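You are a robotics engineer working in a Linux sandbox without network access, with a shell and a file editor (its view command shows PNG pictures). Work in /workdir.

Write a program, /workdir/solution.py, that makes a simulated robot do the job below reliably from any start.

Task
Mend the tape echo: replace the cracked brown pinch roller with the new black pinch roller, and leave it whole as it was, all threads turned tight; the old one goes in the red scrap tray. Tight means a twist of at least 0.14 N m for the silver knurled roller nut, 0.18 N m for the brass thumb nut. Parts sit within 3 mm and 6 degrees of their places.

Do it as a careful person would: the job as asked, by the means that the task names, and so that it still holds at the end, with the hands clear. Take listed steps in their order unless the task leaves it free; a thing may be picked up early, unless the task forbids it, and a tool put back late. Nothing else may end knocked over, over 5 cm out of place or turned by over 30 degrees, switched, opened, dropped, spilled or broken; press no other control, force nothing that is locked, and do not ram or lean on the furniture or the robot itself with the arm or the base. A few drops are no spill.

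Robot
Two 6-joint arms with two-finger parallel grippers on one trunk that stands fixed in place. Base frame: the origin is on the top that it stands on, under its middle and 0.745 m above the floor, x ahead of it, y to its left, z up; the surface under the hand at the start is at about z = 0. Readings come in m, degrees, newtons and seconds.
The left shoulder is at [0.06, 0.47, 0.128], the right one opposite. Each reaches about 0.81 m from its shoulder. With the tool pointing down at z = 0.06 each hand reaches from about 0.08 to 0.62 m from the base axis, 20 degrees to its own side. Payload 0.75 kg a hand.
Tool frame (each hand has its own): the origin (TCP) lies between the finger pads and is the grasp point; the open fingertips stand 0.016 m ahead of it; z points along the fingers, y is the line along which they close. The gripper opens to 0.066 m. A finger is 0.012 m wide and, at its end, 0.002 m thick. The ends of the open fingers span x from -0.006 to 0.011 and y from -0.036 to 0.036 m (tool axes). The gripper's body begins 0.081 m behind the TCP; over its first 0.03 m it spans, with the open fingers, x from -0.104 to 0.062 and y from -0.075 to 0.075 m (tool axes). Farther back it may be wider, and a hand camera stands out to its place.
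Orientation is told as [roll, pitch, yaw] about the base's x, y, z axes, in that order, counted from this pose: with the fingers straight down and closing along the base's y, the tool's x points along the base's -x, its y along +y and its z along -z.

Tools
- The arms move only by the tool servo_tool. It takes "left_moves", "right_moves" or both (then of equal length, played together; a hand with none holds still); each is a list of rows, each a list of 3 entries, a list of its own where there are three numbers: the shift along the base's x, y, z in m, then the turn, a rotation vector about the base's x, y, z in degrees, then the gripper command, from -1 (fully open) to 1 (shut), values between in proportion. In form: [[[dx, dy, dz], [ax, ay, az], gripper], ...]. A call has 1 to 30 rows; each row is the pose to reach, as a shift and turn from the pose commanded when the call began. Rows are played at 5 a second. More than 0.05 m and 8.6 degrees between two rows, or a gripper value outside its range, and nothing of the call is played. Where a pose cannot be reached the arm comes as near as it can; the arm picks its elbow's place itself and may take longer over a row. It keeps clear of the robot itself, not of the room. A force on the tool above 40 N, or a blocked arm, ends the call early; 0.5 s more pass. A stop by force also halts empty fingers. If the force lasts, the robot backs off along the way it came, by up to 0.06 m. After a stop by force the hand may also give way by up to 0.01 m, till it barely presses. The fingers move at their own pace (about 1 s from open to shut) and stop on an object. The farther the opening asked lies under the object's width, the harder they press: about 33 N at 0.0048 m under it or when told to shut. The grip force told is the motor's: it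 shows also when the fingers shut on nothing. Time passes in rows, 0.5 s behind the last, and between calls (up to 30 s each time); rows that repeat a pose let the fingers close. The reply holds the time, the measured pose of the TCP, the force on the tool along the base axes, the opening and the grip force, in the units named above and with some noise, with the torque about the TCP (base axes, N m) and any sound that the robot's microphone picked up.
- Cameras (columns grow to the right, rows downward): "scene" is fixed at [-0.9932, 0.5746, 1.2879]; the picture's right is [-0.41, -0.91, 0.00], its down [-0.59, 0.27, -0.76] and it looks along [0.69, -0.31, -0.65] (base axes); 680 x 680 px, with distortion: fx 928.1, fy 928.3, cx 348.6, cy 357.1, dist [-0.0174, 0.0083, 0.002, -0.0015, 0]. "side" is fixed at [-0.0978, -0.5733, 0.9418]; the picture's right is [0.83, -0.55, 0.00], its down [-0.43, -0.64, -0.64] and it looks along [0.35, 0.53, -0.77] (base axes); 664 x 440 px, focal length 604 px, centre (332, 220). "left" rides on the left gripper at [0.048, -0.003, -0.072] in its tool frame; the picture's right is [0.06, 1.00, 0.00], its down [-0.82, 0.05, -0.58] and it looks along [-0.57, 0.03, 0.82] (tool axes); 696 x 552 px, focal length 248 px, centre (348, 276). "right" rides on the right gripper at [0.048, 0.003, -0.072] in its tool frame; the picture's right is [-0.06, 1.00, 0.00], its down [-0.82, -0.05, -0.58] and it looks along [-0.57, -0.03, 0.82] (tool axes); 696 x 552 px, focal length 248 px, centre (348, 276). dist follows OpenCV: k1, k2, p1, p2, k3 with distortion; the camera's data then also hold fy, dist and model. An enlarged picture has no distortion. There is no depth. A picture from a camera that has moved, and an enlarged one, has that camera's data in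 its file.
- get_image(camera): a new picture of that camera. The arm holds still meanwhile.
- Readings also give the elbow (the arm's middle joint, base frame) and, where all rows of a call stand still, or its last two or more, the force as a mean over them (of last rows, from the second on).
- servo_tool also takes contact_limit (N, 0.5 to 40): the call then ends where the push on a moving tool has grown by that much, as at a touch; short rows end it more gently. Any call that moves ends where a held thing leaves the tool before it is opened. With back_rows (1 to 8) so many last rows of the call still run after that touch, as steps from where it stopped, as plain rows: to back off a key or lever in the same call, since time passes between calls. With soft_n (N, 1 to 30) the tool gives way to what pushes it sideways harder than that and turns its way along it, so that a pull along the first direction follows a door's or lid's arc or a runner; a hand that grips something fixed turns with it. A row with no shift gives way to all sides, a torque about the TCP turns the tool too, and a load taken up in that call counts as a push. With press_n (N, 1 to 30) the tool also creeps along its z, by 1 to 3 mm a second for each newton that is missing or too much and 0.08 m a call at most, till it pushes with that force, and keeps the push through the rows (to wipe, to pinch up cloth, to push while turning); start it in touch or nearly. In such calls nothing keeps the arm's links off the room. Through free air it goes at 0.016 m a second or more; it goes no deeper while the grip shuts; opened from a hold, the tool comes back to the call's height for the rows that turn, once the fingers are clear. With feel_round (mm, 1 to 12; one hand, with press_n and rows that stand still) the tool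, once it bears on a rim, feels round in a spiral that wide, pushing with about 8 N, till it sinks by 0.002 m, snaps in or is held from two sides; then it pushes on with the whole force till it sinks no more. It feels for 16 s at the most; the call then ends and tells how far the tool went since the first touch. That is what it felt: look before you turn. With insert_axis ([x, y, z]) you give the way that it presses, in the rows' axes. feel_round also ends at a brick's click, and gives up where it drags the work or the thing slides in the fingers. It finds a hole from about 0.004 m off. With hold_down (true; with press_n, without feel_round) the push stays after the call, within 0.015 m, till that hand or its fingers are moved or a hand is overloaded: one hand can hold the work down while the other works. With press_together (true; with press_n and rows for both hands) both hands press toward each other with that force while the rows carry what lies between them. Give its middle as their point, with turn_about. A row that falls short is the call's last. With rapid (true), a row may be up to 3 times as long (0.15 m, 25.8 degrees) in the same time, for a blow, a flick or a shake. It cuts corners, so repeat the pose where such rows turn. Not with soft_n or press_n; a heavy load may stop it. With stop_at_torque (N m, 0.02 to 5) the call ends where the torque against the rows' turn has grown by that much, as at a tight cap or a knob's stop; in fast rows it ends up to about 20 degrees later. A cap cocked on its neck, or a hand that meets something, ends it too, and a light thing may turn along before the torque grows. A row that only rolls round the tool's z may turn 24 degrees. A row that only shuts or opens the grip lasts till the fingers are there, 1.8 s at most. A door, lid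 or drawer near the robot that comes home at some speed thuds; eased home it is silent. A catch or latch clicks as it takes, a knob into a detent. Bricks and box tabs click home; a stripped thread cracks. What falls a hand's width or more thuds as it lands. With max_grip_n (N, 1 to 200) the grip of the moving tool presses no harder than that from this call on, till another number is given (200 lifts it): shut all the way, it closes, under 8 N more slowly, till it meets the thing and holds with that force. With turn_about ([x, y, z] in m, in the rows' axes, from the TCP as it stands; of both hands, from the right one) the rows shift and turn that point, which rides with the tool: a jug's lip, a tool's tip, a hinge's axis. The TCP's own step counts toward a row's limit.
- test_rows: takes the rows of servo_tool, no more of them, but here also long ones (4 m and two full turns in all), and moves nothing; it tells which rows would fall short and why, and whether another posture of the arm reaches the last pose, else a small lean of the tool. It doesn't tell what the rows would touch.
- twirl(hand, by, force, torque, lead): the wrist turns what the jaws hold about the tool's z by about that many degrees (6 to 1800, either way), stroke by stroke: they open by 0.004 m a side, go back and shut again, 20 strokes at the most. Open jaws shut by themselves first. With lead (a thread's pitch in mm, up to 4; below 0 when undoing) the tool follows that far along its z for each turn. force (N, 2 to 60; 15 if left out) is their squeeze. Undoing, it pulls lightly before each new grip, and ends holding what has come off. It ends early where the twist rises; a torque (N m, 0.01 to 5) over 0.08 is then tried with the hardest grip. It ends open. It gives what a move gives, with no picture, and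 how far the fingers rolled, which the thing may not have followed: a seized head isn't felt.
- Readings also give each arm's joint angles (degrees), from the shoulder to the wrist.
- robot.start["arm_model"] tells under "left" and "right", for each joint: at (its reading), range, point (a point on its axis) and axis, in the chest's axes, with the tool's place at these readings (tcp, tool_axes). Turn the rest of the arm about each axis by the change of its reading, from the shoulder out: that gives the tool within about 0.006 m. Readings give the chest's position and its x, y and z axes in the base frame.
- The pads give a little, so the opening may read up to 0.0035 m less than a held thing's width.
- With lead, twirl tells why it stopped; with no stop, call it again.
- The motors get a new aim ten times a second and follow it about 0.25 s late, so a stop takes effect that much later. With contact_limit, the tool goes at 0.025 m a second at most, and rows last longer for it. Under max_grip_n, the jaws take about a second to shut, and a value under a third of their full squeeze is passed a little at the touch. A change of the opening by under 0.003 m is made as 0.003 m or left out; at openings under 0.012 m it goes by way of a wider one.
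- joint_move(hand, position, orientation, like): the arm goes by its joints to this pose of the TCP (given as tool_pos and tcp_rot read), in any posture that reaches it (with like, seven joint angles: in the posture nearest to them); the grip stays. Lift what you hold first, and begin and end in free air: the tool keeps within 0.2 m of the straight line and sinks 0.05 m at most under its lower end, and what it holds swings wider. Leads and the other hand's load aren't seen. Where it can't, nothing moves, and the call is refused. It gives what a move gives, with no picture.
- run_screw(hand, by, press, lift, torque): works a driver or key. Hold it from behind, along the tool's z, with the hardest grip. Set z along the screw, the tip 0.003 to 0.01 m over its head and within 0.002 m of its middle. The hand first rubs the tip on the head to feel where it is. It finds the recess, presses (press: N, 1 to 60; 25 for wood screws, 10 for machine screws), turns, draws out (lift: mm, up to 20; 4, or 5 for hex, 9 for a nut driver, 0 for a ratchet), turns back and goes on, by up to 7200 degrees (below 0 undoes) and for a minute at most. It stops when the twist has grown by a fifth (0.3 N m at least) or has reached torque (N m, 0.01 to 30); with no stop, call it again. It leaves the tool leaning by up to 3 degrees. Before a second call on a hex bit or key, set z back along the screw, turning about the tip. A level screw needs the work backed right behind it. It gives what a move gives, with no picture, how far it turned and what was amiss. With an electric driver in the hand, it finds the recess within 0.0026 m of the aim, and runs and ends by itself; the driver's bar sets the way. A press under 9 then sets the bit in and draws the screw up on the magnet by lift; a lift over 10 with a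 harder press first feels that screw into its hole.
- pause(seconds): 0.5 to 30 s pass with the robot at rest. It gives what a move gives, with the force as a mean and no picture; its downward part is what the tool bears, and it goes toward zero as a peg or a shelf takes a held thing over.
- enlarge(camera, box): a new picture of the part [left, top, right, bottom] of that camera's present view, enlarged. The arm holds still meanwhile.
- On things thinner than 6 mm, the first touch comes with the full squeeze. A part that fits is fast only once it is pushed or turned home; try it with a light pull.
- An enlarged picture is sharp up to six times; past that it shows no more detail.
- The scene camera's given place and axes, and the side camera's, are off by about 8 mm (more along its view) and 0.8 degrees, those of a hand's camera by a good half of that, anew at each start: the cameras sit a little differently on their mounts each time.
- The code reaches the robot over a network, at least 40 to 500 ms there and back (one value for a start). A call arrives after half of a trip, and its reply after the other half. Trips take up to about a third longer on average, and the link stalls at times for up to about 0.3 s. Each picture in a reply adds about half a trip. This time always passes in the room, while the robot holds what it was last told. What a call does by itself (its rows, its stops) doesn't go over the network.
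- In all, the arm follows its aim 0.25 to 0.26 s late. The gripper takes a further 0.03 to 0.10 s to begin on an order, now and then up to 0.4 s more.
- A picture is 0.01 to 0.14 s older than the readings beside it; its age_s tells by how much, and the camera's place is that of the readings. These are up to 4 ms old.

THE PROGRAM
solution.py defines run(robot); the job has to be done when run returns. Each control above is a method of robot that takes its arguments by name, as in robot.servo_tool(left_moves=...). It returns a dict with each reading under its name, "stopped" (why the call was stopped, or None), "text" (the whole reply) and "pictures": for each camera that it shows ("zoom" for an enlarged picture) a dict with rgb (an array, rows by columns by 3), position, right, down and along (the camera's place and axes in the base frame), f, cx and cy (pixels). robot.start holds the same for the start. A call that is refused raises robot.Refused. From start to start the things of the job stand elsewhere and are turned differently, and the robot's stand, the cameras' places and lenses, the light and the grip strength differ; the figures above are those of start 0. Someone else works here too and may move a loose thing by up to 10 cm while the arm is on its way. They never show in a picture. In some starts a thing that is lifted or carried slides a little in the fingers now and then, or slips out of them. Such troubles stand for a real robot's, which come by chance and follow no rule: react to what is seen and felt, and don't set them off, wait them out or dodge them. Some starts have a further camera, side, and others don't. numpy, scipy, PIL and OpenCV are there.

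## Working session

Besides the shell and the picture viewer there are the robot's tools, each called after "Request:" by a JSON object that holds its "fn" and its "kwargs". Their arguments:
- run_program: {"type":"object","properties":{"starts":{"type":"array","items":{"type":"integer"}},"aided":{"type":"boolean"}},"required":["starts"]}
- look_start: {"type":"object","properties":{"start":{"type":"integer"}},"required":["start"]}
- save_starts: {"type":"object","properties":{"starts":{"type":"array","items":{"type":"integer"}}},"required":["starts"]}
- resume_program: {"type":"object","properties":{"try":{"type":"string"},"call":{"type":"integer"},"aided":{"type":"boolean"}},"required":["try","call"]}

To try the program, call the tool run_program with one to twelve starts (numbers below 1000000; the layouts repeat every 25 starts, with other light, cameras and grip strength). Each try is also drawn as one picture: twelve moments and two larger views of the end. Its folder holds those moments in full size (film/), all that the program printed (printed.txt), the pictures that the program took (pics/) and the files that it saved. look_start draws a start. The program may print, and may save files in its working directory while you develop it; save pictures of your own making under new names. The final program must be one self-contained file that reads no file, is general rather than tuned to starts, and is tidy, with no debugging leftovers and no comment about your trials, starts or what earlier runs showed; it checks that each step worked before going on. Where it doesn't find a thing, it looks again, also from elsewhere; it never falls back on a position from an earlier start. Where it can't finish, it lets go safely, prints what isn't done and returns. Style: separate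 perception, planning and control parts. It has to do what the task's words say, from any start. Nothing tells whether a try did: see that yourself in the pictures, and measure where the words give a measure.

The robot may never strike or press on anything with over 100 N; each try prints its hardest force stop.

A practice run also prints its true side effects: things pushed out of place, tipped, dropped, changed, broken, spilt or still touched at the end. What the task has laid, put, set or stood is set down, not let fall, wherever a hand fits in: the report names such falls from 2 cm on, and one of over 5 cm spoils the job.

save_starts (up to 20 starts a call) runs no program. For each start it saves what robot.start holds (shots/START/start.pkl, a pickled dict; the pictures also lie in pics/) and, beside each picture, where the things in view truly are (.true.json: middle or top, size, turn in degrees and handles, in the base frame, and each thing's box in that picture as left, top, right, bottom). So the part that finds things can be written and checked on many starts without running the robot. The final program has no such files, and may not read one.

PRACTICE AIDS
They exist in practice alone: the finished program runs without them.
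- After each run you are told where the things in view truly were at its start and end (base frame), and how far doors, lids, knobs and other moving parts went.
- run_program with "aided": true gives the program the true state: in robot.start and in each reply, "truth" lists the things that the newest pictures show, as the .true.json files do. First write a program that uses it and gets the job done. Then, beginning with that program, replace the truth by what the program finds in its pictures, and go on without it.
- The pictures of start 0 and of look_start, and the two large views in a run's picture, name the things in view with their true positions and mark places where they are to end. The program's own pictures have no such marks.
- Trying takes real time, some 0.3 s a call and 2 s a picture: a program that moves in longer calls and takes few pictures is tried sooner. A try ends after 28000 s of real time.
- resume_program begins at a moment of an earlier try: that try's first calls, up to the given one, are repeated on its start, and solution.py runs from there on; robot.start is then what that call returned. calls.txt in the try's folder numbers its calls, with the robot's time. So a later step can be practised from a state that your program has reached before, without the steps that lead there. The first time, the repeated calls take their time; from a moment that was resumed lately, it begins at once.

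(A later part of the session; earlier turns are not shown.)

```bash
cd /workdir && cat src/c_models.py src/d_find.py
```

```text
# ======================================================================
# Perception: the shapes of the gripper, the deck and the parts
#
# Poses are given in the deck's frame, which lies on the table under the
# middle of the lid, with x pointing away from the knobs.
# ======================================================================

FINGERTIP = 0.016
FULL_OPENING = 0.066
DECK = (-0.109, 0.061, -0.135, 0.135)
DECK_TOP = 0.070
STUDS, STUD_TOP = ((0.0, 0.076), (0.0, -0.076)), 0.1375
SPINDLE, SPINDLE_TOP = (0.0, -0.024), 0.107
CLIPS, CLIP_TOP = ((0.0, 0.046), (0.0, -0.046)), 0.077
KNOBS = ((-0.082, -0.005), (-0.082, 0.045), (-0.082, 0.095))


def finger_edges(eye):
    """The silhouette of the open fingers as their hand's camera sees it, in the tool's frame."""
    one = np.vstack([line((0.0091, 0.00015, 0.0159), (-0.0007, 0.00015, 0.0159), 0.0011, 0.002),
                     line((-0.0007, 0.00015, 0.0159), (-0.0136, 0.0037, -0.020), 0.0018, 0.002),
                     line((0.0091, 0.0024, 0.0159), (0.0148, 0.0141, -0.012), 0.0015, 0.002)])
    one[:, 1] += FULL_OPENING / 2
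    return np.vstack([one, one * [1, -1, 1, 1, -1, 1]])


def pin_edges(eye):
    """The flat tip of a stud or of the spindle."""
    return ring((0, 0, 0), 0.002, 20)


BLADE_TIP = np.array([(0.0091, 0, 0.016), (0.0091, 0.0024, 0.016), (-0.0007, 0, 0.016), (-0.0007, 0.0024, 0.016)])
BLADE_ROOT = np.array([(0.0195, 0.001, -0.035), (0.0195, 0.024, -0.035),
                       (-0.0215, 0.0045, -0.042), (-0.0215, 0.03, -0.042)])


def finger_hulls(opening):
    """Convex bodies in the tool's frame that hide what the fingers and their carriages hide."""
    carriage = np.array([(x, y, z) for x, z in ((0.022, -0.036), (0.024, -0.056), (-0.06, -0.05), (-0.06, -0.075))
                         for y in (0.002, 0.12)])
    return [(body + [0, opening / 2, 0]) * [1, side, 1]
            for body in (np.vstack([BLADE_TIP, BLADE_ROOT]), carriage) for side in (1, -1)]


def gripper_points(opening):
    """Points on those sides of the gripper that could meet something, in the tool's frame."""
    finger = np.vstack([np.linspace(BLADE_TIP, BLADE_ROOT, 12).reshape(-1, 3),
                        grid((-0.025, 0.022), (0.005, 0.04), 0.012, -0.045)]) + [0, opening / 2, 0]
    return np.vstack([finger, finger * [1, -1, 1], grid((0.04, 0.068), (-0.024, 0.024), 0.012, -0.058),
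                      outline(-0.104, 0.062, -0.075, 0.075, -0.081, 0.02, 0)[:, :3]])


class Solid:
    """An upright prism with rounded corners that stands on the origin of its pose."""

    def __init__(self, place, half, height, radius=0.0):
        self.pose, self.half, self.height, self.radius = place, np.array(half, float), height, radius

    @property
    def position(self):
        return self.pose[:3, 3]

    @property
    def extent(self):
        return self.half + self.radius

    @property
    def top(self):
        return carry(self.pose, self.hull())[:, 2].max()

    def hull(self):
        """Points around its foot and its top, in its own frame."""
        rim = outline(-self.half[0], self.half[0], -self.half[1], self.half[1], 0, 0.008, 0)[:, :3] \
            if self.half.any() else ring((0, 0, 0), self.radius, 16)[:, :3]
        return np.vstack([rim, rim + [0, 0, self.height]])

    def gaps(self, points):
        """How far points lie beside it, and how far above or below it."""
        local = carry(inv(self.pose), points)
        return (np.linalg.norm(np.maximum(abs(local[..., :2]) - self.half, 0), axis=-1) - self.radius,
                abs(local[..., 2] - self.height / 2) - self.height / 2)

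    def hides(self, points, eye):
        """Which points have it between them and the eye."""
        points, eye = carry(inv(self.pose), points), carry(inv(self.pose), eye)
        ray = np.where(abs(eye - points) < 1e-9, 1e-9, eye - points)
        a = (np.r_[0.0005 - self.extent, 0] - points) / ray
        b = (np.r_[self.extent, self.height] - 0.0005 - points) / ray
        enter, leave = np.minimum(a, b).max(1), np.maximum(a, b).min(1)
        return (enter < leave) & (leave > 0.004) & (enter < 1)


def column(place, radius, height):
    return Solid(pose((*place, 0)), (0, 0), height, radius)


def block(place, half, height, radius=0.0):
    return Solid(pose((*place, 0)), half, height, radius)


def clearance(points, solids):
    """For each set of points, its least distance from the solids."""
    return np.min([np.maximum(*solid.gaps(points)) for solid in solids], axis=(0, -1))


def rectangle(half_x, half_y, z, step=0.004):
    return outline(-half_x, half_x, -half_y, half_y, z, step)


# The mast and the arms' bases in the base frame, with the room that the robot keeps around them.
ROBOT_BODY = ([column((0, 0), 0.06, 0.11), column((0, 0), 0.047, 0.7)]
              + [block((0.06, y), (0.054, 0.039), 0.078, 0.056) for y in (-0.47, 0.47)]
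              + [column((0.06, y), 0.05, 0.3) for y in (-0.47, 0.47)])

DECK_BODY = block((np.mean(DECK[:2]), 0), (np.ptp(DECK[:2]) / 2, DECK[3]), DECK_TOP)
DECK_FITTINGS = ([column(stud, 0.003, STUD_TOP) for stud in STUDS] + [column(knob, 0.012, 0.088) for knob in KNOBS]
                 + [column(SPINDLE, 0.003, SPINDLE_TOP), block((0, 0.018), (0.005, 0.025), 0.091)]
                 + [block(clip, (0.021, 0.002), CLIP_TOP) for clip in CLIPS])
DECK_RIM = outline(*DECK, DECK_TOP - 0.003)
DECK_PLATE = np.vstack([rectangle(0.0524, 0.0954, DECK_TOP), rectangle(0.0272, 0.053, DECK_TOP)])
DECK_WELL = rectangle(0.0242, 0.0502, DECK_TOP)


class Part(Solid):
    """A thing to be found. Its pose is where it was last seen, home is where it belongs.

    Its mouth is the point at which its pins enter it, and pin_top is how high those stand.
    """

    SQUEEZE = 32

    def __init__(self, name, home, pin_top, half, height, radius=0.0):
        super().__init__(None if home is None else pose(home), half, height, radius)
        self.name, self.home, self.pin_top = name, self.pose, pin_top
        self.mouth = np.zeros(3)
        self.last_pose = None

    def forget(self):
        """It is no longer where it was seen."""
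        if self.pose is not None:
            self.last_pose, self.pose = self.pose, None

    @property
    def on_pins(self):
        return self.home is not None and self.pose is not None and norm((self.pose - self.home)[:2, 3]) < 0.003

    @property
    def at_home(self):
        return self.on_pins and abs(self.pose - self.home)[2, 3] < 0.003 and lean_of(self.pose) < np.radians(3)

    @property
    def perch(self):
        """Its height when it rests on the tips of its pins."""
        return self.pin_top - self.mouth[2]

    def solids(self):
        return [self]

    def has_colour(self, colour):
        return True


class Disc(Part):
    """A nut, the spacer or a roller. Its frame lies in the middle of its lower face."""

    BORE, SQUEEZE = 0.00325, 25

    def __init__(self, name, home, pin_top, radius, height, hub=None, bevel=0.0):
        super().__init__(name, home, pin_top, (0, 0), height, radius)
        self.width, self.grip_depth = 2 * radius - 0.0017, height - 0.002
        self.face = np.vstack([ring((0, 0, height - bevel), radius, 48)]
                              + [ring((0, 0, height), r, 20) for r in (self.BORE, hub) if r])
        self.foot = ring((0, 0, bevel), radius, 48)

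    def model(self, eye):
        sight = eye - self.foot[:, :3]
        facing = (self.foot[:, :2] / self.radius * sight[:, :2]).sum(1) > 0.15 * np.linalg.norm(sight, axis=1)
        return np.vstack([self.face, self.foot[facing]])

    def rests(self):
        """The ways it may lie: flat, or leaning on something."""
        return [np.eye(4)] + [pose((0, 0, 0.003), turn([0.55 * np.cos(a), 0.55 * np.sin(a), 0]))
                              for a in np.radians(np.arange(0, 360, 45))]


class Nut(Disc):
    """A disc with a thread. tight is the twist that it needs."""

    PITCH, TURNS, SQUEEZE = 0.001, 6.4, 32

    def __init__(self, name, home, pin_top, radius, tight):
        super().__init__(name, home, pin_top, radius, 0.011)
        self.tight = tight

    @property
    def on_thread(self):
        return self.on_pins and self.position[2] < self.perch - 0.003

    @property
    def turns(self):
        """How many turns it is from its seat."""
        return (self.pose - self.home)[2, 3] / self.PITCH

    def undone_by(self, turns):
        """Its pose on the thread so many turns from its seat."""
        return raised(self.home, self.PITCH * np.clip(turns, 0, self.TURNS))


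class Box(Part):
    """A part with square corners. Its frame lies in the middle of its lower side."""

    def __init__(self, name, home, pin_top, half, height):
        super().__init__(name, home, pin_top, half, height)
        self.width, self.grip_depth = 2 * half[0] - 0.001, 0.02
        self.face = rectangle(*half, height)
        self.foot = rectangle(*half, 0)
        self.outward = np.cross(self.foot[:, 3:], [0, 0, 1.0])

    def model(self, eye):
        sight = eye - self.foot[:, :3]
        facing = (self.outward * sight).sum(1) > 0.08 * np.linalg.norm(sight, axis=1)
        return np.vstack([self.face, self.foot[facing]])

    def rests(self):
        return [flat_pose((0, 0, 0), yaw) for yaw in np.radians(np.arange(-90, 90, 10))]


class Lid(Box):
    """A box with a handle on top and two holes for the studs."""

    HANDLE, HANDLE_HEIGHT = (0.0065, 0.028), 0.022

    def __init__(self, name, home, pin_top, half, height):
        super().__init__(name, home, pin_top, half, height)
        self.width, self.grip_depth = 2 * self.HANDLE[1], 0.02
        self.mouth = np.array([0, 0, height - 0.005])
        self.face = np.vstack([self.face] + [ring((*stud, height), 0.004, 10) for stud in STUDS])
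        self.handle = Solid(pose((0, 0, height)), self.HANDLE, self.HANDLE_HEIGHT)

    def model(self, eye):
        edges = super().model(eye)
        return edges[~self.handle.hides(edges[:, :3], eye)]

    def solids(self):
        return [self, Solid(self.pose @ self.handle.pose, self.HANDLE, self.HANDLE_HEIGHT)]


class Tray(Box):
    """A red box that is open at the top. The inner edge of its rim is the one that shows best."""

    FLOOR, WALL = 0.004, 0.0025

    def __init__(self, name, half, height):
        super().__init__(name, None, None, half, height)
        self.face = rectangle(*(self.half - self.WALL), height)

    def solids(self):
        x, y = self.half - 0.002
        walls = [((side * x, 0), (0.002, y)) for side in (1, -1)] + [((0, side * y), (x, 0.002)) for side in (1, -1)]
        return [Solid(self.pose @ pose((*place, 0)), half, self.height) for place, half in walls]

    def holds(self, part):
        return self.gaps(part.position)[0] <= 0 and part.position[2] < self.height

    def has_colour(self, colour):
        red, green, blue = colour
        return red > 1.3 * green and red - green > 2.5 * (green - blue)


class Bench:
    """The deck and the parts, as they were last seen."""

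    def __init__(self):
        self.thumb_nuts = [Nut(f"{side} brass thumb nut", (*stud, 0.125), STUD_TOP, 0.01385, tight=0.18)
                           for side, stud in zip(("left", "right"), STUDS)]
        self.lid = Lid("lid", (0, 0, DECK_TOP), STUD_TOP, (0.05, 0.0932), 0.055)
        self.cover = Box("head cover", (0, 0, DECK_TOP), CLIP_TOP, (0.024, 0.05), 0.046)
        self.roller_nut = Nut("silver roller nut", (*SPINDLE, 0.098), SPINDLE_TOP, 0.0123, tight=0.14)
        self.spacer = Disc("spacer", (*SPINDLE, 0.088), SPINDLE_TOP, 0.0109, 0.010)
        self.old_roller, self.new_roller = [
            Disc(f"{age} roller", (*SPINDLE, 0.074), SPINDLE_TOP, 0.016, 0.014, hub=0.0075, bevel=0.0013)
            for age in ("old", "new")]
        self.new_roller.pose = None
        self.tray = Tray("scrap tray", (0.05, 0.06), 0.03)
        self.parts = [*self.thumb_nuts, self.lid, self.cover, self.roller_nut, self.spacer,
                      self.old_roller, self.new_roller, self.tray]
        self.table = TableMap()

    def solids(self, without=None):
        standing = [part for part in self.parts if part.pose is not None and part is not without]
        return [DECK_BODY] + DECK_FITTINGS + [solid for part in standing for solid in part.solids()]

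    def supposing(self, part, place):
        """The bench as it would be with a part laid at a place."""
        bench, laid = copy(self), copy(part)
        laid.pose = place
        bench.parts = [laid if other is part else other for other in self.parts]
        return bench

    def follow_deck(self, shift):
        """Carries what lies on the table over into the frame of a deck that has been moved."""
        for thing in self.parts + [self.table]:
            if thing.pose is not None and thing.pose[2, 3] < DECK_TOP / 2:
                thing.pose = shift @ thing.pose

    def support(self, places, without=None):
        """The height of the broad surface under each place."""
        height = np.zeros(len(places))
        for solid in self.solids(without):
            if solid.extent.min() > 0.02:
                height = np.where(solid.gaps(places)[0] <= 0, np.maximum(height, solid.top), height)
        return height

    def deck_model(self, eye):
        """The edges of the deck, and of what is fastened on it, that an eye can see."""
        if self.lid.at_home:
            top = rectangle(*self.lid.half, self.lid.height)
            edges = [DECK_RIM, np.hstack([carry(at_height(levelled(self.lid.pose), DECK_TOP), top[:, :3]), top[:, 3:]])]
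        elif self.cover.at_home:
            edges = [DECK_RIM, DECK_PLATE, rectangle(*self.cover.half, DECK_TOP + self.cover.height)]
        else:
            edges = [DECK_RIM, DECK_PLATE, DECK_WELL]
        edges = np.vstack(edges)
        for part in self.parts:
            if part.pose is not None:
                for solid in part.solids():
                    edges = edges[~solid.hides(edges[:, :3], eye)]
        return edges

# ======================================================================
# Perception: finding things
# ======================================================================

COARSE = (10, 8, 8, 6, 6, 4, 4, 3, 3, 2, 2, 1.4, 1)
FINE = (3, 3, 2, 2, 1.4, 1)


def sweep(picture, model, rests, places, blur, count, is_round=False):
    """Tries a model in every way of lying at every place, and gives the likeliest poses.

    A round thing has edges in all directions, so edges that all run one way count against it.
    """
    eye = picture.camera[:3, 3]
    steep = np.linalg.norm((eye - places)[:, :2], axis=1) < 1.1 * (eye - places)[:, 2]
    places = places[steep & (abs(picture.project(places) - picture.centre) < picture.centre).all(1)]
    field = picture.edge_field(blur)
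    merits = np.zeros((len(rests), len(places)))
    tiles = np.floor(places[:, :2] / 0.08) @ [1, 100]
    for tile in np.unique(tiles):
        some = places[tiles == tile]
        for k, rest in enumerate(rests):
            edges = model(carry(inv(rest), eye - some.mean(0)))[::3]
            pixels = picture.project(some[:, None] + carry(rest, edges[:, :3]))
            along = picture.project(some[:, None] + carry(rest, edges[:, :3] + 0.001 * edges[:, 3:])) - pixels
            along = along @ [1, 1j]
            across = -(along / (abs(along) + 1e-9)) ** 2
            agreement = (picture.sample(field, pixels) @ [1, -1j] * across).real.clip(0)
            merits[k, tiles == tile] = agreement.mean(1) - is_round * abs((agreement * across).mean(1))
    merit, found = merits.max(0), []
    while len(found) < count and (merit > 0).any():
        k = merit.argmax()
        found.append(pose(places[k]) @ rests[merits[:, k].argmax()])
        merit[np.linalg.norm(places - places[k], axis=1) < 0.022] = 0
    return found


def fit_in(picture, model, guess, spread, pivot, blurs):
    """Fits a model near a guessed pose."""
    return Fit(picture, model, inv(picture.camera) @ guess, spread, pivot).search(blurs).refine()


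def find_deck(picture, bench, places):
    """Searches a whole picture for the deck."""
    rests = [flat_pose((0, 0, -DECK_TOP), yaw) for yaw in np.radians(np.arange(-180, 180, 10))]
    fits = [fit_in(picture, bench.deck_model, guess, [0.01, 0.01, 0.008, 0.05, 0.05, 0.08], (0, 0, 0.1), COARSE)
            for guess in sweep(picture, bench.deck_model, rests, places + [0, 0, DECK_TOP], 5, 6)]
    fits = [fit for fit in fits if fit.share > 0.82 and fit.matched > 170]
    return max(fits, key=lambda fit: fit.matched * fit.share ** 2, default=None)


def fit_part(picture, part, guess, shift, height, lean, blurs=FINE, share=0.6):
    """Fits a part near a guessed pose, and gives None unless most of its edges are there."""
    spin = 1e-4 if isinstance(part, Disc) else max(lean, 10 * shift)
    fit = fit_in(picture, part.model, guess, [shift, shift, height, lean, lean, spin], (0, 0, part.height), blurs)
    found = fit.share > share and fit.matched > 30 and abs(fit.state[2]) < 0.003 + 4 * height
    return fit if found and part.has_colour(picture.colour_at(carry(fit.place, part.face[:, :3] * 0.7))) else None


def find_pin(picture, part):
    """Where the tip of a part's pin is seen, or None."""
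    guess = at_height(part.home, part.pin_top)
    fit = fit_in(picture, pin_edges, guess, [0.0012, 0.0012] + [1e-4] * 4, (0, 0, 0), (1.4, 1.4, 1, 1, 0.7, 0.7))
    return fit.place[:3, 3] if fit.matched >= 17 and norm(fit.state[:2]) < 0.004 else None


def likely_poses(picture, part, bench, around, reach):
    """Where in a picture a part might lie, within reach of a point."""
    step = 0.004 if isinstance(part, Disc) else 0.008
    places = around * [1, 1, 0] + grid((-reach, reach), (-reach, reach), step)
    places[:, 2] = np.maximum(bench.support(places, part), 0.004)
    for other in bench.solids(part):
        if other.radius > 0.01:
            places = places[(other.gaps(places)[0] > 0.008) | (places[:, 2] > other.top)]
    blur = np.clip(0.4 * step * picture.f / (picture.camera[2, 3] - 0.03), 1.2, 5)
    return sweep(picture, part.model, part.rests(), places, blur, 4, isinstance(part, Disc))


class TableMap:
    """How far each place on the table lies from anything that is not bare table."""

    CELL, REACH = 0.004, 0.8

    def __init__(self):
        side = round(2 * self.REACH / self.CELL) + 1
        self.pose, self.room = np.eye(4), np.zeros((side, side))

    def add(self, picture):
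        span = (-self.REACH, self.REACH)
        bare = self._bare(picture, carry(self.pose, grid(span, span, self.CELL))).reshape(self.room.shape)
        self.room = cv2.distanceTransform((bare | (self.room > 0)).astype(np.uint8), cv2.DIST_L2, 5) * self.CELL

    @staticmethod
    def _bare(picture, places):
        """Bare table is the widest warm and bright patch that has no edges but those of its grain."""
        shade = cv2.GaussianBlur(np.log(picture.image + 20), (0, 0), 1.0)
        slope = np.sqrt((cv2.Sobel(shade, -1, 1, 0) ** 2 + cv2.Sobel(shade, -1, 0, 1) ** 2).mean(2)) / 8
        red, green, blue = picture.image.transpose(2, 0, 1)
        warm = (red > 0.35 * np.percentile(red[picture.clear > 0], 85)) & (red > 0.9 * green) & (red > 1.1 * blue)
        smooth = cv2.erode(((slope < 0.016) & warm) * picture.clear, np.ones((3, 3)))
        labels, stats = cv2.connectedComponentsWithStats(smooth, connectivity=4)[1:3]
        areas = np.r_[0, stats[1:, cv2.CC_STAT_AREA]]
        patch = (areas[labels] > max(0.4 * areas.max(), 1)).astype(np.uint8)
        patch = cv2.morphologyEx(patch, cv2.MORPH_CLOSE, np.ones((13, 13))) * (slope < 0.04) * picture.clear
        sight = places - picture.camera[:3, 3]
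        steep = np.linalg.norm(sight[:, :2], axis=1) < -1.5 * sight[:, 2]
        return steep & picture.shows(picture.project(places), patch)

    def room_at(self, points):
        cells = (carry(inv(self.pose), points)[..., :2] + self.REACH) / self.CELL
        index = np.round(cells).astype(int).clip(0, len(self.room) - 1)
        return self.room[index[..., 0], index[..., 1]]
```

```bash
cd /workdir && cat src/b_edges.py src/dev.py src/res.py src/x1.py; cat tr.sh t59.py t60.py rep.py ed.py build.sh
```

```text
# ======================================================================
# Perception: fitting edge models to pictures
# ======================================================================

def line(start, end, step=0.004, trim=0.003):
    """Samples along a straight edge, as rows of point and tangent."""
    start, end = np.array(start, float), np.array(end, float)
    length = norm(end - start)
    tangent = (end - start) / length
    along = np.linspace(trim, length - trim, max(2, int(length / step)))
    return np.hstack([start + along[:, None] * tangent, np.tile(tangent, (len(along), 1))])


def outline(x0, x1, y0, y1, z, step=0.004, trim=0.003):
    corners = [(x0, y0, z), (x1, y0, z), (x1, y1, z), (x0, y1, z)]
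    return np.vstack([line(corners[i - 1], corners[i], step, trim) for i in range(4)])


def ring(centre, radius, count=32):
    angle = np.arange(count) * 2 * np.pi / count
    radial = np.stack([np.cos(angle), np.sin(angle), 0 * angle], 1)
    return np.hstack([centre + radius * radial, np.cross([0, 0, 1.0], radial)])


class Picture:
    """A picture, its camera, and a mask of the pixels that show the room."""

    def __init__(self, data):
        self.rgb = np.asarray(data["rgb"])
        self.image = cv2.GaussianBlur(self.rgb.astype(np.float32), (0, 0), 0.7)
        self.f = float(data["f"])
        self.centre = np.array([data["cx"], data["cy"]]) - 0.5
        u, _, v = np.linalg.svd(np.array([data["right"], data["down"], data["along"]]).T)
        self.told = pose(data["position"], u @ v)
        self.camera = self.told
        self.clear = np.zeros(self.rgb.shape[:2], np.uint8)
        self.clear[4:-4, 4:-4] = 1

    def pixels(self, seen):
        """Pixels of points given in the camera's frame."""
        return seen[..., :2] / np.maximum(seen[..., 2:], 1e-3) * self.f + self.centre

    def project(self, points):
        return self.pixels(carry(inv(self.camera), points))

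    def shows(self, pixels, mask=None):
        mask = self.clear if mask is None else mask
        index = np.round(pixels).astype(int)
        return mask[index[..., 1].clip(0, mask.shape[0] - 1), index[..., 0].clip(0, mask.shape[1] - 1)] > 0

    def colour_at(self, points):
        pixels = self.project(points)
        colours = self.sample(self.image, pixels[None])[0]
        return np.median(colours[self.shows(pixels)] if self.shows(pixels).any() else colours, 0)

    def cover(self, points, margin=4):
        """Masks the convex hull of some points."""
        hull = cv2.convexHull(self.project(points).clip(-20000, 20000).astype(np.int32))
        cv2.fillConvexPoly(self.clear, hull, 0)
        cv2.polylines(self.clear, [hull], True, 0, 2 * margin)

    def sample(self, image, pixels):
        pixels = pixels.astype(np.float32)
        return cv2.remap(image, pixels[..., 0], pixels[..., 1], cv2.INTER_LINEAR)

    def edge_field(self, blur):
        """Edge strength by direction (doubled angle), evened out between strong and faint edges."""
        image = cv2.GaussianBlur(self.image, (0, 0), 0.7)
        gx, gy = cv2.Sobel(image, -1, 1, 0) / 8, cv2.Sobel(image, -1, 0, 1) / 8
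        xx, xy, yy = (gx * gx).sum(2), (gx * gy).sum(2), (gy * gy).sum(2)
        weight = self.clear / (xx + yy + 9)
        return cv2.GaussianBlur(np.dstack([(xx - yy) * weight, 2 * xy * weight]), (0, 0), blur) * blur

    def edges_near(self, pixels, normals, reach):
        """The offset along each normal to the best edge within reach, and that edge's contrast."""
        steps = np.arange(-reach - 1, reach + 1.01, 0.5)
        sideways = normals[:, ::-1] * [-1, 1]
        profile = sum(self.sample(self.image, (pixels + k * sideways)[:, None] + steps[:, None] * normals[:, None])
                      for k in (-1.2, 0, 1.2)) / 3
        slope = np.linalg.norm(profile[:, 2:] - profile[:, :-2], axis=2)
        before, here, after, steps = slope[:, :-2], slope[:, 1:-1], slope[:, 2:], steps[2:-2]
        merit = ((here > before) & (here >= after)) * np.sqrt(here) * np.exp(-0.5 * (steps / reach) ** 2)
        best = (np.arange(len(pixels)), merit.argmax(1))
        bend = np.minimum(before[best] - 2 * here[best] + after[best], -1e-6)
        fraction = np.clip(0.5 * (before[best] - after[best]) / bend, -1, 1)
        return steps[best[1]] + 0.5 * fraction, np.where(merit[best] > 0, here[best], 0)


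class Fit:
    """Fits a model's pose in the camera's frame to the edges of a picture.

    model(eye) gives the edge samples that can be seen from a point of the model's frame.
    spread is the uncertainty of the guess: shifts along and turns about the model's axes,
    the turns taken about the pivot.
    """

    def __init__(self, picture, model, guess, spread, pivot=(0, 0, 0)):
        self.picture, self.model, self.guess = picture, model, guess
        self.spread, self.pivot = np.array(spread, float), np.array(pivot, float)
        self.state = np.zeros(6)
        self.matched, self.share, self.covariance = 0, 0.0, np.diag(self.spread ** 2)

    @property
    def pose(self):
        rotation = turn(self.state[3:])
        return self.guess @ pose(self.pivot + self.state[:3] - rotation @ self.pivot, rotation)

    @property
    def place(self):
        """The model's pose in the frame in which the camera is given."""
        return self.picture.camera @ self.pose

    def _pixels(self, points, states):
        rotations = Rotation.from_rotvec(states[:, 3:]).as_matrix()
        moved = (points - self.pivot) @ rotations.transpose(0, 2, 1) + self.pivot + states[:, None, :3]
        return self.picture.pixels(carry(self.guess, moved))

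    def _samples(self):
        placed = self.pose
        edges = self.model(inv(placed)[:3, 3])
        seen = carry(placed, edges[:, :3])
        pixels = self.picture.pixels(seen)
        tangents = self.picture.pixels(carry(placed, edges[:, :3] + 1e-4 * edges[:, 3:])) - pixels
        tangents /= np.linalg.norm(tangents, axis=1)[:, None] + 1e-12
        keep = (seen[:, 2] > 0.02) & self.picture.shows(pixels)
        return edges[keep, :3], pixels[keep], tangents[keep, ::-1] * [1, -1]

    def search(self, blurs=(4, 4, 3, 3, 2, 2, 1.4, 1.4, 1, 1), crowd=600):
        """Looks for the best pose all over the spread, by evolving a crowd of poses."""
        points, _, normals = self._samples()
        if len(points) < 8:
            return self
        facing = np.stack([normals[:, 0] ** 2 - normals[:, 1] ** 2, 2 * normals[:, 0] * normals[:, 1]], 1)
        random = np.random.default_rng(0)
        states = random.normal(size=(4 * crowd, 6)) * self.spread
        fields = {blur: self.picture.edge_field(blur) for blur in set(blurs)}
        for blur in blurs:
            merit = (self.picture.sample(fields[blur], self._pixels(points, states)) * facing).sum(2)
            merit = merit.clip(0).mean(1) - 0.003 * ((states / self.spread) ** 2).sum(1)
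            best = states[np.argsort(-merit)[:crowd // 8]]
            a, b, c = best[random.integers(len(best), size=(3, crowd))]
            states = np.vstack([best, a + 0.5 * (b - c) + 0.02 * self.spread * random.normal(size=(crowd, 6))])
        self.state = best[0]
        return self

    def refine(self, reaches=(4, 3, 2)):
        """Snaps the model onto the nearest edges and counts the samples that found one."""
        prior = np.diag(self.spread ** -2.0)
        for reach in reaches:
            points, pixels, normals = self._samples()
            expected = len(points)
            if expected < 8:
                self.matched, self.share = 0, 0.0
                return self
            offsets, contrast = self.picture.edges_near(pixels, normals, reach)
            keep = contrast > 2.5
            points, normals, found = points[keep], normals[keep], (pixels + offsets[:, None] * normals)[keep]
            for step in range(6):
                probes = self.state + np.vstack([np.zeros(6), 1e-6 * np.eye(6)])
                misses = ((self._pixels(points, probes) - found) * normals).sum(2)
                miss, slope = misses[0], (misses[1:] - misses[0]).T / 1e-6
                weight = (1 + (miss / max(0.7, 0.6 * reach * 0.7 ** step)) ** 2) ** -2 * 2
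                information = slope.T @ (slope * weight[:, None]) + prior
                self.state = self.state - np.linalg.solve(information, slope.T @ (weight * miss) + prior @ self.state)
        self.matched = int((abs(miss) < 1.0).sum())
        self.share = self.matched / expected
        self.covariance = inv(information)
        return self

    @property
    def doubt(self):
        """How uncertain the pivot's place is after the fit."""
        return float(np.sqrt(np.trace(self.covariance[:3, :3])))


import pickle as _pickle, functools as _ft, traceback as _tb
class Logged:
    def __init__(self, robot, n=0):
        self._r = robot; self.start = robot.start; self.Refused = robot.Refused
        self._f = open('log.pkl','wb'); self.n = n; self.truth = {}; self.depth=0
        self._t = open('trace.txt','w'); self.clock = 0; self.npic=0
        self._dump('start', {}, robot.start)
        globals()['DEV'] = self
    def _dump(self, name, kw, r):
        rr = {k:v for k,v in r.items() if k!='pictures'}
        rr['pictures'] = {c:{a:b for a,b in p.items() if a!='rgb'} for c,p in r.get('pictures',{}).items()}
        _pickle.dump((self.n,name,kw,rr), self._f); self._f.flush()
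        self.clock = r.get('clock', self.clock)
        self.truth = r.get('truth') or self.truth
    def note(self, *a):
        a=['['+' '.join('%.1f'%v for v in np.ravel(x))+']' if isinstance(x,(np.ndarray,list)) else ('%.3g'%x if isinstance(x,float) else x) for x in a]
        print(self.n,'%.0fs'%self.clock,' '*self.depth,*a,file=self._t,flush=True)
    def __getattr__(self, name):
        def call(**kw):
            self.n += 1
            r = getattr(self._r,name)(**kw)
            self._dump(name,kw,r)
            extra=[l for l in r['text'].split('\n') if l and not l.startswith(('left_','right_','clock','chest','left joints','right joints','taken')) and 'of its own' not in l and 'stops so far' not in l and not r.get('pictures')]
            if r['stopped'] or extra: self.note('<'+name+'>', 'STOP '+str(r['stopped']) if r['stopped'] else '', ' | '.join(x for x in extra if x!=r['stopped'] and str(r['stopped']) not in x)[:300])
            return r
        return call
def mm(tw): return np.r_[tw[:3]*1000,np.degrees(tw[3:])]
def _pp(T): return 'None' if T is None else '(%.1f %.1f %.1f y%.0f l%.1f)'%(*(T[:3,3]*1000),np.degrees(yaw_of(T)),np.degrees(lean_of(T)))
def _hs(h): r=h.reply; d=h.side; return '%s %s F%s Mz%.2f w%.1f g%.0f'%(d[0],_pp(h.pose),np.round(r[d+'_ft_force']).astype(int).tolist(),r[d+'_moment'][2],1000*r[d+'_gripper_width'],r[d+'_grasp_force'])
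def _wrap(owner,name,after=None,before=None):
    f=getattr(owner,name) if owner else globals()[name]
    @_ft.wraps(f)
    def g(*a,**k):
        if before: DEV.note('>'+name,before(*a,**k)); DEV.depth+=1
        n0=DEV.n
        try: r=f(*a,**k)
        finally:
            if before: DEV.depth-=1
        if after:
            t=after(r,DEV.n-n0,*a,**k)
            if t: DEV.note(name,*t)
        return r
    if owner: setattr(owner,name,g)
    else: globals()[name]=g
_wrap(None,'fit_in',lambda f,n,p,model,*a:(getattr(getattr(model,'__self__',0),'name','deck'),mm(f.state),'m%d s%.2f d%.1f'%(f.matched,f.share,f.doubt*1000)))
_wrap(Hand,'nudge',lambda r,n,h,g,*a,**k: VERBOSE and (mm(h.error(g)),_hs(h)))
_wrap(Hand,'settle',lambda r,n,h,g,*a,**k: n and (n,mm(h.error(g))))
_wrap(Hand,'advance',lambda r,n,h,s,*a,**k:(n,'of %.1f left %.1f'%(norm(s)*1e3,r*1e3),_hs(h)))
_wrap(Hand,'roll',lambda r,n,h,*a,**k:('q6 %.1f lead %.1f'%(np.degrees(h.joints[5]),np.degrees(h.lead[5])),_hs(h)))
_wrap(Hand,'grip',lambda r,n,h,*a,**k:(_hs(h),))
_wrap(Worker,'travel',lambda r,n,w,g:(n,_pp(g),'miss %.1f'%(1e3*w.hand.miss(g))))
_wrap(Worker,'see_load',lambda r,n,w,p:('held',_pp(w.hand.held)))
_wrap(Worker,'_note',lambda r,n,w,p,T:(p.name,_pp(p.pose)))
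_wrap(Worker,'calibrate',lambda r,n,w,v:(np.degrees(w.hand.offsets),mm(twist(w.hand.mount,w.hand.told_mount)),_pp(inv(w.hand.frame))))
_wrap(Worker,'find_mount',lambda r,n,w,v:(mm(twist(w.hand.mount,w.hand.told_mount)),))
_wrap(Worker,'comes_away',lambda r,n,w,*a:(r,_hs(w.hand)))
_wrap(Worker,'sight_pin',lambda r,n,w,p,*a:(_pp(p.home),))
_wrap(Hand,'press',lambda r,n,h,*a,**k:(_hs(h),))
_wrap(Worker,'stroke',lambda r,n,w,*a,**k:(r[0],r[1]))
_wrap(Worker,'line_up',lambda r,n,w,*a,**k:(n,'load',_pp(w.hand.pose@w.hand.held)))
_wrap(Worker,'lower_to',lambda r,n,w,h,*a,**k:('%.1f: load'%(h*1e3),_pp(w.hand.pose@w.hand.held)))
for _n in ('reach_for','search','unscrew','screw_down','tighten','start_thread'): _wrap(Worker,_n,None,lambda w,p,*a:p.name)
_wrap(Worker,'slip_on',None,lambda w,h:'')
_wrap(Hand,'bear_down',lambda r,n,h,*a,**k:(_hs(h),))
for _n in ('put',): _wrap(Worker,_n,None,lambda w,p,*a:_pp(p))
class _P(_pickle.Pickler):
    def persistent_id(s,o):
        if isinstance(o,Logged): return 'robot'
        if o is DEV.Refused: return 'Setback'
        if isinstance(o,type) and globals().get(o.__name__) is o and o.__module__==__name__: return o.__name__
class _U(_pickle.Unpickler):
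    def persistent_load(s,i): return DEV if i=='robot' else globals()[i]
def checkpoint(job,k):
    job.right.hand.grip((1-job.right.hand.command)/2*FULL_OPENING)
    _P(open('ck%d.pkl'%k,'wb')).dump((DEV.n,job)); DEV.note('CHECKPOINT',k)
def restore(robot,path):
    Logged(robot); n,job=_U(open(path,'rb')).load(); DEV.n=n
    for w in (job.right,job.left):
        h=w.hand
        if not hasattr(h.arm,'senses'):
            a=h.arm; s=a.senses=np.array([-1,1,1,-1,1,-1]) if h.side=='left' else np.ones(6)
            a.axes=a.axes*s[:,None]; a.rest=a.rest*s; a.limits=np.sort(a.limits*s[:,None],1); h.offsets=h.offsets*s; h.friction.state[:,0]*=s
        h._take(robot.start)
    for a,b in zip(job.bench.parts,Bench().parts): a.__class__=b.__class__; a.__dict__.update({k:v for k,v in b.__dict__.items() if k not in ('pose','last_pose','home')})
    job.setbacks=(Setback,robot.Refused); job.busy=getattr(job,'busy',job.right)
    return job
RESUME=None
VERBOSE=True
LAST=None
ATTEMPTS=5

import builtins as _b
def print(*a,**k):
    if k.get('file'): return _b.print(*a,**k)
    DEV.note('PRINT',*a)
    if DEV.nprint<14: _b.print(DEV.n,*[str(x)[:110] for x in a])
    DEV.nprint+=1
def run(robot):
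    first=0; last=LAST
    if RESUME and robot.start['clock']>0: 
        at=RESUME[min(RESUME,key=lambda c:abs(c-robot.start['clock']))]
        job=restore(robot,'/workdir/runs/%s/ck%d.pkl'%at[:2]); first=at[1]; last=at[2]
    else: job=Repair(Logged(robot))
    DEV.nprint=0
    for k,(name,step) in list(enumerate(job.steps()))[first:last]:
        DEV.note('=====',k,name)
        try: ok=job.attempt(step)
        except Exception as e:
            DEV.note(_tb.format_exc()); print('crashed',name,repr(e)[:200]); return
        if not ok:
            print('NOT DONE',name); job.give_up(); return
        checkpoint(job,k+1)
    print('done')
#!/bin/bash
# tr.sh run from to [exclude regex]
awk -v a=$2 -v b=$3 '$1+0>=a && $1+0<=b' runs/$1/trace.txt | grep -Ev "${4:-^$}" | cut -c1-175
from rep import *
run,side,a,b=sys.argv[1],sys.argv[2],int(sys.argv[3]),int(sys.argv[4])
L=log_of('runs/'+run)
for n in range(a,b+1):
    name,kw,r=L[n]
    if side+'_tool_pos' in r and name!='get_image':
        rows=kw.get(side+'_moves'); print(n,name[:5],len(rows) if rows else '',np.round(np.array(r[side+'_tool_pos'])*1e3,1),r[side+'_tcp_rot'],'F',r[side+'_ft_force'],np.delete(r[side+'_joint angles'],2),'w',r[side+'_gripper_width'],(r['stopped'] or '')[:50])
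        if len(sys.argv)>5: print(r['text'][:700])
from rep import *
run='runs/023_start2'
job=ck(run,16)[1]; h=job.right.hand
ims=[]
L=log_of(run)
ns=[n for n in range(716,826) if L[n][0]=='get_image']
print(ns)
for n in ns[:16]:
    p=picture_at(run,n,h,False)
    im=crop(p,np.array([-0.0015,0.0745,0.137]),70,3)
    cv2.putText(im,str(n),(5,20),0,.7,(0,255,255),2); ims.append(im)
while len(ims)%4: ims.append(ims[0]*0)
cv2.imwrite('v1.png',np.vstack([np.hstack(ims[i:i+4]) for i in range(0,len(ims),4)]))
"""offline replay: current sources + a run's checkpoints and pictures"""
from ana import *
import sys, time
__name__='rep'
exec(''.join(open('src/'+f).read() for f in ['a_head.py','b_edges.py','c_models.py','d_find.py','e_plan.py','f_hand.py','g_work.py','h_job.py']))
class U(pickle.Unpickler):
    def persistent_load(s,i): return None if i=='robot' else globals()[i]
def ck(run,k): return U(open(f'{run}/ck{k}.pkl','rb')).load()
_logs={}
def log_of(run):
    if run not in _logs: _logs[run]={n:(name,kw,r) for n,name,kw,r in load_log(run)}
    return _logs[run]
def picture_at(run,n,hand,masked=True):
    L=log_of(run); k=n
    while k in L and hand.side+'_tool_pos' not in L[k][2]: k-=1
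    if k not in L: k=0
    hand._take(L[k][2])
    c,p=list(L[n][2]['pictures'].items())[0]
    pic=Picture(dict(p,rgb=rgb(p)))
    if c!='zoom': pic.camera=hand.pose@hand.mount
    else:
        k=n
        while 'zoom' in L[k][2]['pictures']: k-=1
        main=list(L[k][2]['pictures'].values())[0]
        pic.camera=hand.pose@hand.mount@inv(Picture(dict(main,rgb=np.zeros((9,9,3),np.uint8))).told)@pic.told
    return hand._masked(pic) if masked else pic
def mm(tw): return np.round(np.r_[tw[:3]*1000,np.degrees(tw[3:])],1)
def crop(pic,point,half,scale,pts=None):
    c=np.round(pic.project(point)).astype(int)
    M=np.array([[scale,0,-(c[0]-half-.5)*scale-.5],[0,scale,-(c[1]-half-.5)*scale-.5]],float)
    im=cv2.warpAffine(pic.rgb[:,:,::-1].copy(),M,(2*half*scale,2*half*scale),flags=cv2.INTER_CUBIC)
    if pts is not None:
        for q in pic.project(pts)@M[:,:2].T+M[:,2]: cv2.circle(im,tuple(np.round(q).astype(int)),1,(0,255,0),-1)
    return im
def sub(f,a,b,cnt=1):
    s=open('/workdir/src/'+f).read(); assert s.count(a)>=1,(f,a)
    assert cnt==0 or s.count(a)==1,(f,a,'many')
    open('/workdir/src/'+f,'w').write(s.replace(a,b))
#!/bin/bash
cd /workdir/src; cat a_head.py b_edges.py c_models.py d_find.py e_plan.py f_hand.py g_work.py h_job.py "$@" > ../solution.py
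```

```bash
cd /workdir && ./tr.sh 027_start10 435 480; python3 t59.py 027_start10 right 452 470
```

```text
435 797s  fit_in deck [0.1 0.0 -0.2 0.1 0.0 0.0] m303 s0.98 d0.2
435 797s  fit_in new roller [-0.0 0.3 -0.4 0.3 -1.2 0.0] m77 s0.80 d0.5
435 797s  _note new roller (0.5 -23.8 74.0 y60 l0.0)
436 798s  grip r (0.7 -21.6 142.2 y61 l1.2) F[2, 1, 0] Mz-0.03 w44.5 g0
436 798s  CHECKPOINT 11
436 798s  ===== 11 fit the spacer
436 798s  >reach_for spacer
437 801s   travel 1 (41.7 29.5 138.0 y85 l0.0) miss 3.0
438 801s   fit_in deck [0.7 -0.0 -0.1 0.0 0.4 -0.1] m262 s0.99 d0.3
438 801s   fit_in spacer [0.2 0.0 0.3 -0.9 -1.0 -0.0] m78 s0.97 d0.6
438 801s   _note spacer (41.7 29.7 70.0 y75 l0.0)
439 803s   settle 1 [-0.5 -0.0 0.1 -0.1 0.0 -0.2]
440 803s   fit_in deck [0.1 -0.5 -0.4 0.2 0.2 0.1] m200 s1.00 d0.4
440 803s   fit_in spacer [-0.0 0.0 0.2 -0.2 -0.6 0.0] m82 s1.00 d0.4
440 803s   _note spacer (41.7 29.6 70.0 y75 l0.0)
441 805s   nudge [-0.8 -0.8 -1.9 0.2 0.3 -0.0] r (42.4 30.5 102.9 y85 l0.3) F[-1, -2, -1] Mz-0.02 w34.3 g0
442 807s   nudge [-0.5 0.9 2.5 1.1 -0.2 -0.1] r (42.3 29.0 98.5 y85 l1.1) F[1, 1, -1] Mz0.02 w34.3 g0
443 808s   nudge [0.1 -0.5 2.0 0.6 -0.2 -0.1] r (41.7 30.3 99.0 y85 l0.7) F[0, -1, 0] Mz-0.02 w34.3 g0
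444 810s   nudge [-1.1 -0.8 1.4 0.5 -0.0 -0.2] r (42.8 30.6 99.6 y85 l0.5) F[3, 2, 0] Mz-0.01 w34.3 g0
445 811s   nudge [0.2 0.1 -0.5 0.7 -0.2 0.1] r (41.5 29.7 101.5 y85 l0.7) F[-2, -1, -1] Mz-0.01 w34.3 g0
445 811s   settle 5 [0.2 0.1 -0.5 0.7 -0.2 0.1]
447 815s   advance 2 of 13.5 left -0.1 r (41.5 30.4 87.9 y85 l0.8) F[-1, -1, -2] Mz0.01 w34.3 g0
448 816s   nudge [0.1 -0.2 -0.1 0.8 -0.3 -0.0] r (41.7 30.0 88.1 y85 l0.8) F[1, -1, -1] Mz-0.03 w34.3 g0
448 816s   settle 1 [0.1 -0.2 -0.1 0.8 -0.3 -0.0]
449 818s  grip r (41.4 30.2 88.3 y85 l0.9) F[0, -1, -1] Mz0.06 w21.1 g24
451 821s  travel 2 (41.4 30.2 108.3 y85 l0.9) miss 0.8
452 821s  fit_in spacer [0.3 0.3 0.0 -0.4 -0.8 0.0] m57 s0.90 d0.2
452 821s  see_load held (0.2 -0.2 18.3 y-0 l0.0)
452 821s  fit_in deck [0.1 0.6 0.2 -0.1 0.1 -0.1] m192 s1.00 d0.4
452 821s  >slip_on 
454 825s   travel 2 (-0.1 -23.7 135.8 y60 l0.0) miss 2.0
455 825s   fit_in spacer [-0.2 0.0 0.0 -1.1 -0.6 -0.0] m56 s0.89 d0.2
455 825s   see_load held (0.3 -0.2 18.3 y-0 l0.0)
455 825s   fit_in deck [-0.8 -0.1 -0.1 -0.2 -0.6 0.0] m262 s1.00 d0.2
457 829s   nudge [0.1 -0.2 0.1 0.3 -0.2 0.2] r (-0.0 -23.3 127.7 y60 l0.4) F[1, 0, 0] Mz-0.02 w21.1 g24
457 829s   settle 2 [0.1 -0.2 0.1 0.3 -0.2 0.2]
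458 829s   fit_in spacer [0.1 -0.0 0.0 -1.1 -1.1 -0.0] m52 s0.83 d0.2
458 829s   see_load held (0.2 -0.2 18.3 y-0 l0.0)
458 829s   fit_in deck [-0.0 -0.0 0.2 -0.0 0.0 -0.0] m252 s1.00 d0.1
458 829s   line_up 6 load (0.0 -23.7 109.3 y60 l0.4)
459 831s   nudge [-0.3 0.9 2.2 0.8 -0.3 -0.1] r (0.4 -23.9 122.3 y60 l1.3) F[2, 3, 1] Mz0.00 w21.1 g24
460 832s   nudge [-0.5 -0.1 1.9 1.0 -0.8 -0.2] r (0.8 -22.8 117.4 y60 l1.7) F[2, 1, 1] Mz0.03 w20.3 g22
460 832s   advance 2 of 7.3 left -2.9 r (0.8 -22.8 117.4 y60 l1.7) F[2, 1, 1] Mz0.03 w20.3 g22
460 832s   lower_to 102.0: load (0.5 -23.5 99.1 y60 l1.7)
462 836s   advance 2 of 11.1 left -0.8 r (0.5 -23.1 105.5 y60 l1.8) F[-2, -2, 6] Mz-0.03 w20.3 g22
462 836s   lower_to 88.0: load (0.2 -23.8 87.2 y60 l1.8)
463 836s  <servo_tool> STOP stopped in row 1 (right hand): the force on the tool passed its limit at 100 N (the readings are from after the stop); the commanded pose is now th
463 836s  PRINT Setback: stopped in row 1 (right hand): the force on the tool passed its limit at 100 N (the readings are from after the stop); the commanded pose is now the m
464 839s  >reach_for spacer
466 841s   travel 2 (1.4 -22.1 155.2 y60 l1.8) miss 1.0
467 841s   fit_in deck [-0.1 0.5 -0.2 0.1 -0.2 0.1] m318 s0.99 d0.2
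467 841s   fit_in spacer [-1.1 0.1 1.6 -0.6 -0.7 -0.0] m74 s0.93 d0.6
467 841s   _note spacer (-0.3 -24.4 88.0 y60 l0.0)
469 845s   nudge [-0.4 -1.6 2.6 -0.8 -0.3 0.1] r (0.3 -23.0 117.4 y60 l0.8) F[2, 0, 0] Mz-0.03 w34.7 g0
470 846s   nudge [0.4 -1.3 1.1 -0.7 -0.3 0.1] r (-0.5 -23.3 118.9 y60 l0.8) F[1, 1, -1] Mz-0.01 w34.7 g0
471 848s   nudge [-0.1 0.7 0.8 -0.2 -0.2 -0.1] r (-0.1 -25.1 119.2 y60 l0.3) F[0, 0, -1] Mz0.01 w34.7 g0
471 848s   settle 4 [-0.1 0.7 0.8 -0.2 -0.2 -0.1]
472 848s   fit_in deck [0.2 -0.4 0.3 -0.0 0.1 -0.1] m269 s0.99 d0.1
472 848s   fit_in spacer [-0.0 0.0 -0.1 -0.2 -0.1 -0.0] m75 s0.91 d0.5
472 848s   _note spacer (-0.3 -24.4 88.0 y60 l0.0)
474 852s   advance 2 of 12.9 left -1.2 r (-0.2 -26.0 104.8 y60 l0.4) F[1, 1, 0] Mz-0.04 w34.7 g0
475 854s   nudge [0.6 -0.6 0.4 -0.7 -0.4 0.0] r (-0.7 -24.0 105.6 y60 l0.8) F[0, -1, -1] Mz-0.01 w34.7 g0
476 855s   nudge [-0.4 0.3 -0.1 -0.4 -0.2 0.0] r (0.2 -24.9 106.1 y60 l0.5) F[0, 0, -1] Mz-0.04 w34.7 g0
476 855s   settle 2 [-0.4 0.3 -0.1 -0.4 -0.2 0.0]
477 857s  grip r (-0.0 -24.7 106.2 y60 l0.5) F[0, 0, 0] Mz0.00 w20.3 g24
479 860s  travel 2 (-0.0 -24.7 126.2 y60 l0.5) miss 1.9
480 860s  fit_in spacer [0.9 -0.6 -0.0 -0.4 0.4 -0.0] m54 s0.87 d0.2
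480 860s  see_load held (-1.0 -0.3 18.2 y-0 l0.0)
480 860s  fit_in deck [-0.0 0.1 -0.2 -0.1 0.1 0.0] m247 s1.00 d0.1
480 860s  >slip_on 
453 servo 6 [ 399.6 -218.   132. ] [-1.5, 2.4, 68.3] F [0.2, 0.4, -0.6] [ 37.7  15.1  88.5  -2.6  77.8 -30. ] w 0.0211 
454 servo 8 [ 340.9 -253.6  136.6] [-2.3, 0.8, 43.3] F [-1.5, -1.5, -2.2] [ 39.    2.1 105.3  -2.5  73.3  -3.7] w 0.0211 
456 servo 4 [ 342.2 -253.5  127. ] [-3.0, 1.0, 43.2] F [2.9, 2.5, 0.6] [ 39.2   3.  106.2  -3.2  71.8  -3. ] w 0.0211 
457 servo 4 [ 341.9 -254.1  126.8] [-3.0, 1.2, 43.2] F [0.6, 0.3, -0.4] [ 39.2   2.9 106.2  -3.3  71.9  -3.1] w 0.0211 
459 servo 4 [ 342.1 -254.8  121.6] [-3.1, 2.1, 43.3] F [2.1, 3.3, 1.2] [ 39.2   3.8 106.2  -3.4  71.9  -3.2] w 0.0211 
460 servo 4 [ 342.7 -253.9  116.6] [-2.8, 2.5, 43.4] F [1.5, 1.3, 0.8] [ 39.1   4.6 106.2  -3.1  71.6  -3.4] w 0.0203 
461 servo 5 [ 342.4 -254.   108.5] [-2.8, 2.8, 43.4] F [-3.1, -0.4, -1.2] [ 39.1   5.2 107.   -3.2  70.4  -3.4] w 0.0203 
462 servo 5 [ 342.3 -253.9  104.7] [-2.8, 2.6, 43.5] F [-2.3, -1.8, 5.7] [ 39.1   5.4 107.5  -3.2  69.5  -3.4] w 0.0203 
463 servo 1 [ 342.  -253.6  107.5] [-2.8, 2.2, 43.7] F [-1.2, -0.9, 0.1] [ 39.2   4.9 107.6  -3.2  69.5  -3.4] w 0.0207 stopped in row 1 (right hand): the force on the to
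464 servo 7 [ 343.6 -253.8  159.4] [-2.7, 1.8, 43.3] F [-1.3, -1.2, -0.7] [ 38.9   1.9 101.   -2.9  78.8  -3.8] w 0.0347 
465 joint  [ 344.1 -253.7  159.6] [-2.8, 1.6, 43.3] F [1.2, 1.0, 2.2] [ 38.9   1.9 101.   -2.9  78.6  -3.8] w 0.0347 
466 servo 4 [ 344.5 -254.3  154.6] [-2.9, 2.4, 43.4] F [1.0, 1.4, 1.1] [ 38.8   2.6 101.1  -3.1  78.5  -3.9] w 0.0347 
468 servo 6 [ 342.1 -256.6  116. ] [-3.0, 0.9, 43.7] F [1.8, 2.0, 0.3] [ 38.8   3.2 108.   -3.3  69.5  -3.7] w 0.0347 
469 servo 4 [ 342.2 -253.3  116.3] [-2.4, 0.2, 43.6] F [1.9, 0.5, -0.1] [ 38.9   3.2 108.   -2.6  68.9  -3.8] w 0.0347 
470 servo 4 [ 341.4 -253.3  117.8] [-2.5, 0.2, 43.6] F [1.3, 0.9, -0.8] [ 39.    2.9 108.   -2.7  69.1  -3.7] w 0.0347 
```

```bash
cd /workdir && for s in 5 7 8 10 11 13 15 17 19 25; do echo "== $s"; grep -E "STOP|PRINT" runs/027_start$s/trace.txt | grep -v "twist\|torque" | cut -c1-170 | head -24; done
```

```text
== 5
326 645s  PRINT Setback: the old roller is not where it was
377 707s  PRINT Setback: the left hand has no way to take the old roller
378 713s  PRINT Setback: the left hand has no way to take the old roller
379 715s  PRINT Setback: the left hand has no way to take the old roller
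380 717s  PRINT Setback: the left hand has no way to take the old roller
380 717s  PRINT NOT DONE put the old roller in the scrap tray
== 7
920 1580s  PRINT done
== 8
828 1370s  PRINT done
== 10
3 2s  PRINT Setback: the fingers are not in sight
7 8s  PRINT Setback: the fingers are not in sight
463 836s  <servo_tool> STOP stopped in row 1 (right hand): the force on the tool passed its limit at 100 N (the readings are from after the stop); the commanded pose is n
463 836s  PRINT Setback: stopped in row 1 (right hand): the force on the tool passed its limit at 100 N (the readings are from after the stop); the commanded pose is now 
547 956s  PRINT Setback: the silver roller nut has tipped in the fingers
736 1268s  PRINT Setback: the lid is not where it was
755 1303s   <servo_tool> STOP stopped in row 7 (right hand): the held thing left the tool; the commanded pose is now the measured one 
755 1303s  PRINT Setback: the lid slipped out of the fingers
804 1390s  PRINT Setback: the tape echo is not where it was
812 1421s  PRINT Setback: the tape echo is not in sight
820 1458s  PRINT Setback: the tape echo is not in sight
820 1458s  PRINT NOT DONE fit the lid
827 1494s  PRINT Setback: the tape echo is not in sight
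835 1531s  PRINT Setback: the tape echo is not in sight
843 1569s  PRINT Setback: the tape echo is not in sight
851 1607s  PRINT Setback: the tape echo is not in sight
859 1644s  PRINT Setback: the tape echo is not in sight
866 1680s  PRINT Setback: the tape echo is not in sight
874 1717s  PRINT Setback: the tape echo is not in sight
882 1755s  PRINT Setback: the tape echo is not in sight
890 1793s  PRINT Setback: the tape echo is not in sight
898 1831s  PRINT Setback: the tape echo is not in sight
== 11
972 1603s   <servo_tool> STOP stopped in row 13 (right hand): the held thing left the tool; the commanded pose is now the measured one 
1022 1702s  PRINT done
== 13
527 935s  <servo_tool> STOP stopped in row 6 (right hand): the force on the tool passed its limit at 43 N (the readings are from after the stop); the commanded pose is no
752 1307s  PRINT done
== 15
614 1206s  <servo_tool> STOP stopped in row 4 (right hand): the held thing left the tool; the commanded pose is now the measured one 
614 1206s  PRINT Setback: the right brass thumb nut slipped out of the fingers
793 1559s  PRINT done
== 17
332 721s  PRINT Setback: the new roller is not where it was
535 1108s  PRINT Setback: the head cover is not in its place
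769 1584s  PRINT done
== 19
611 1024s  PRINT Setback: the head cover is not in its place
1232 1838s  PRINT Setback: the left brass thumb nut does not go on
1389 2025s  PRINT Setback: the left brass thumb nut has tipped in the fingers
1758 2487s  PRINT Setback: the left brass thumb nut has tipped in the fingers
1861 2663s  PRINT done
== 25
46 100s  PRINT Setback: the tape echo is not where it was
864 1473s  PRINT done
```

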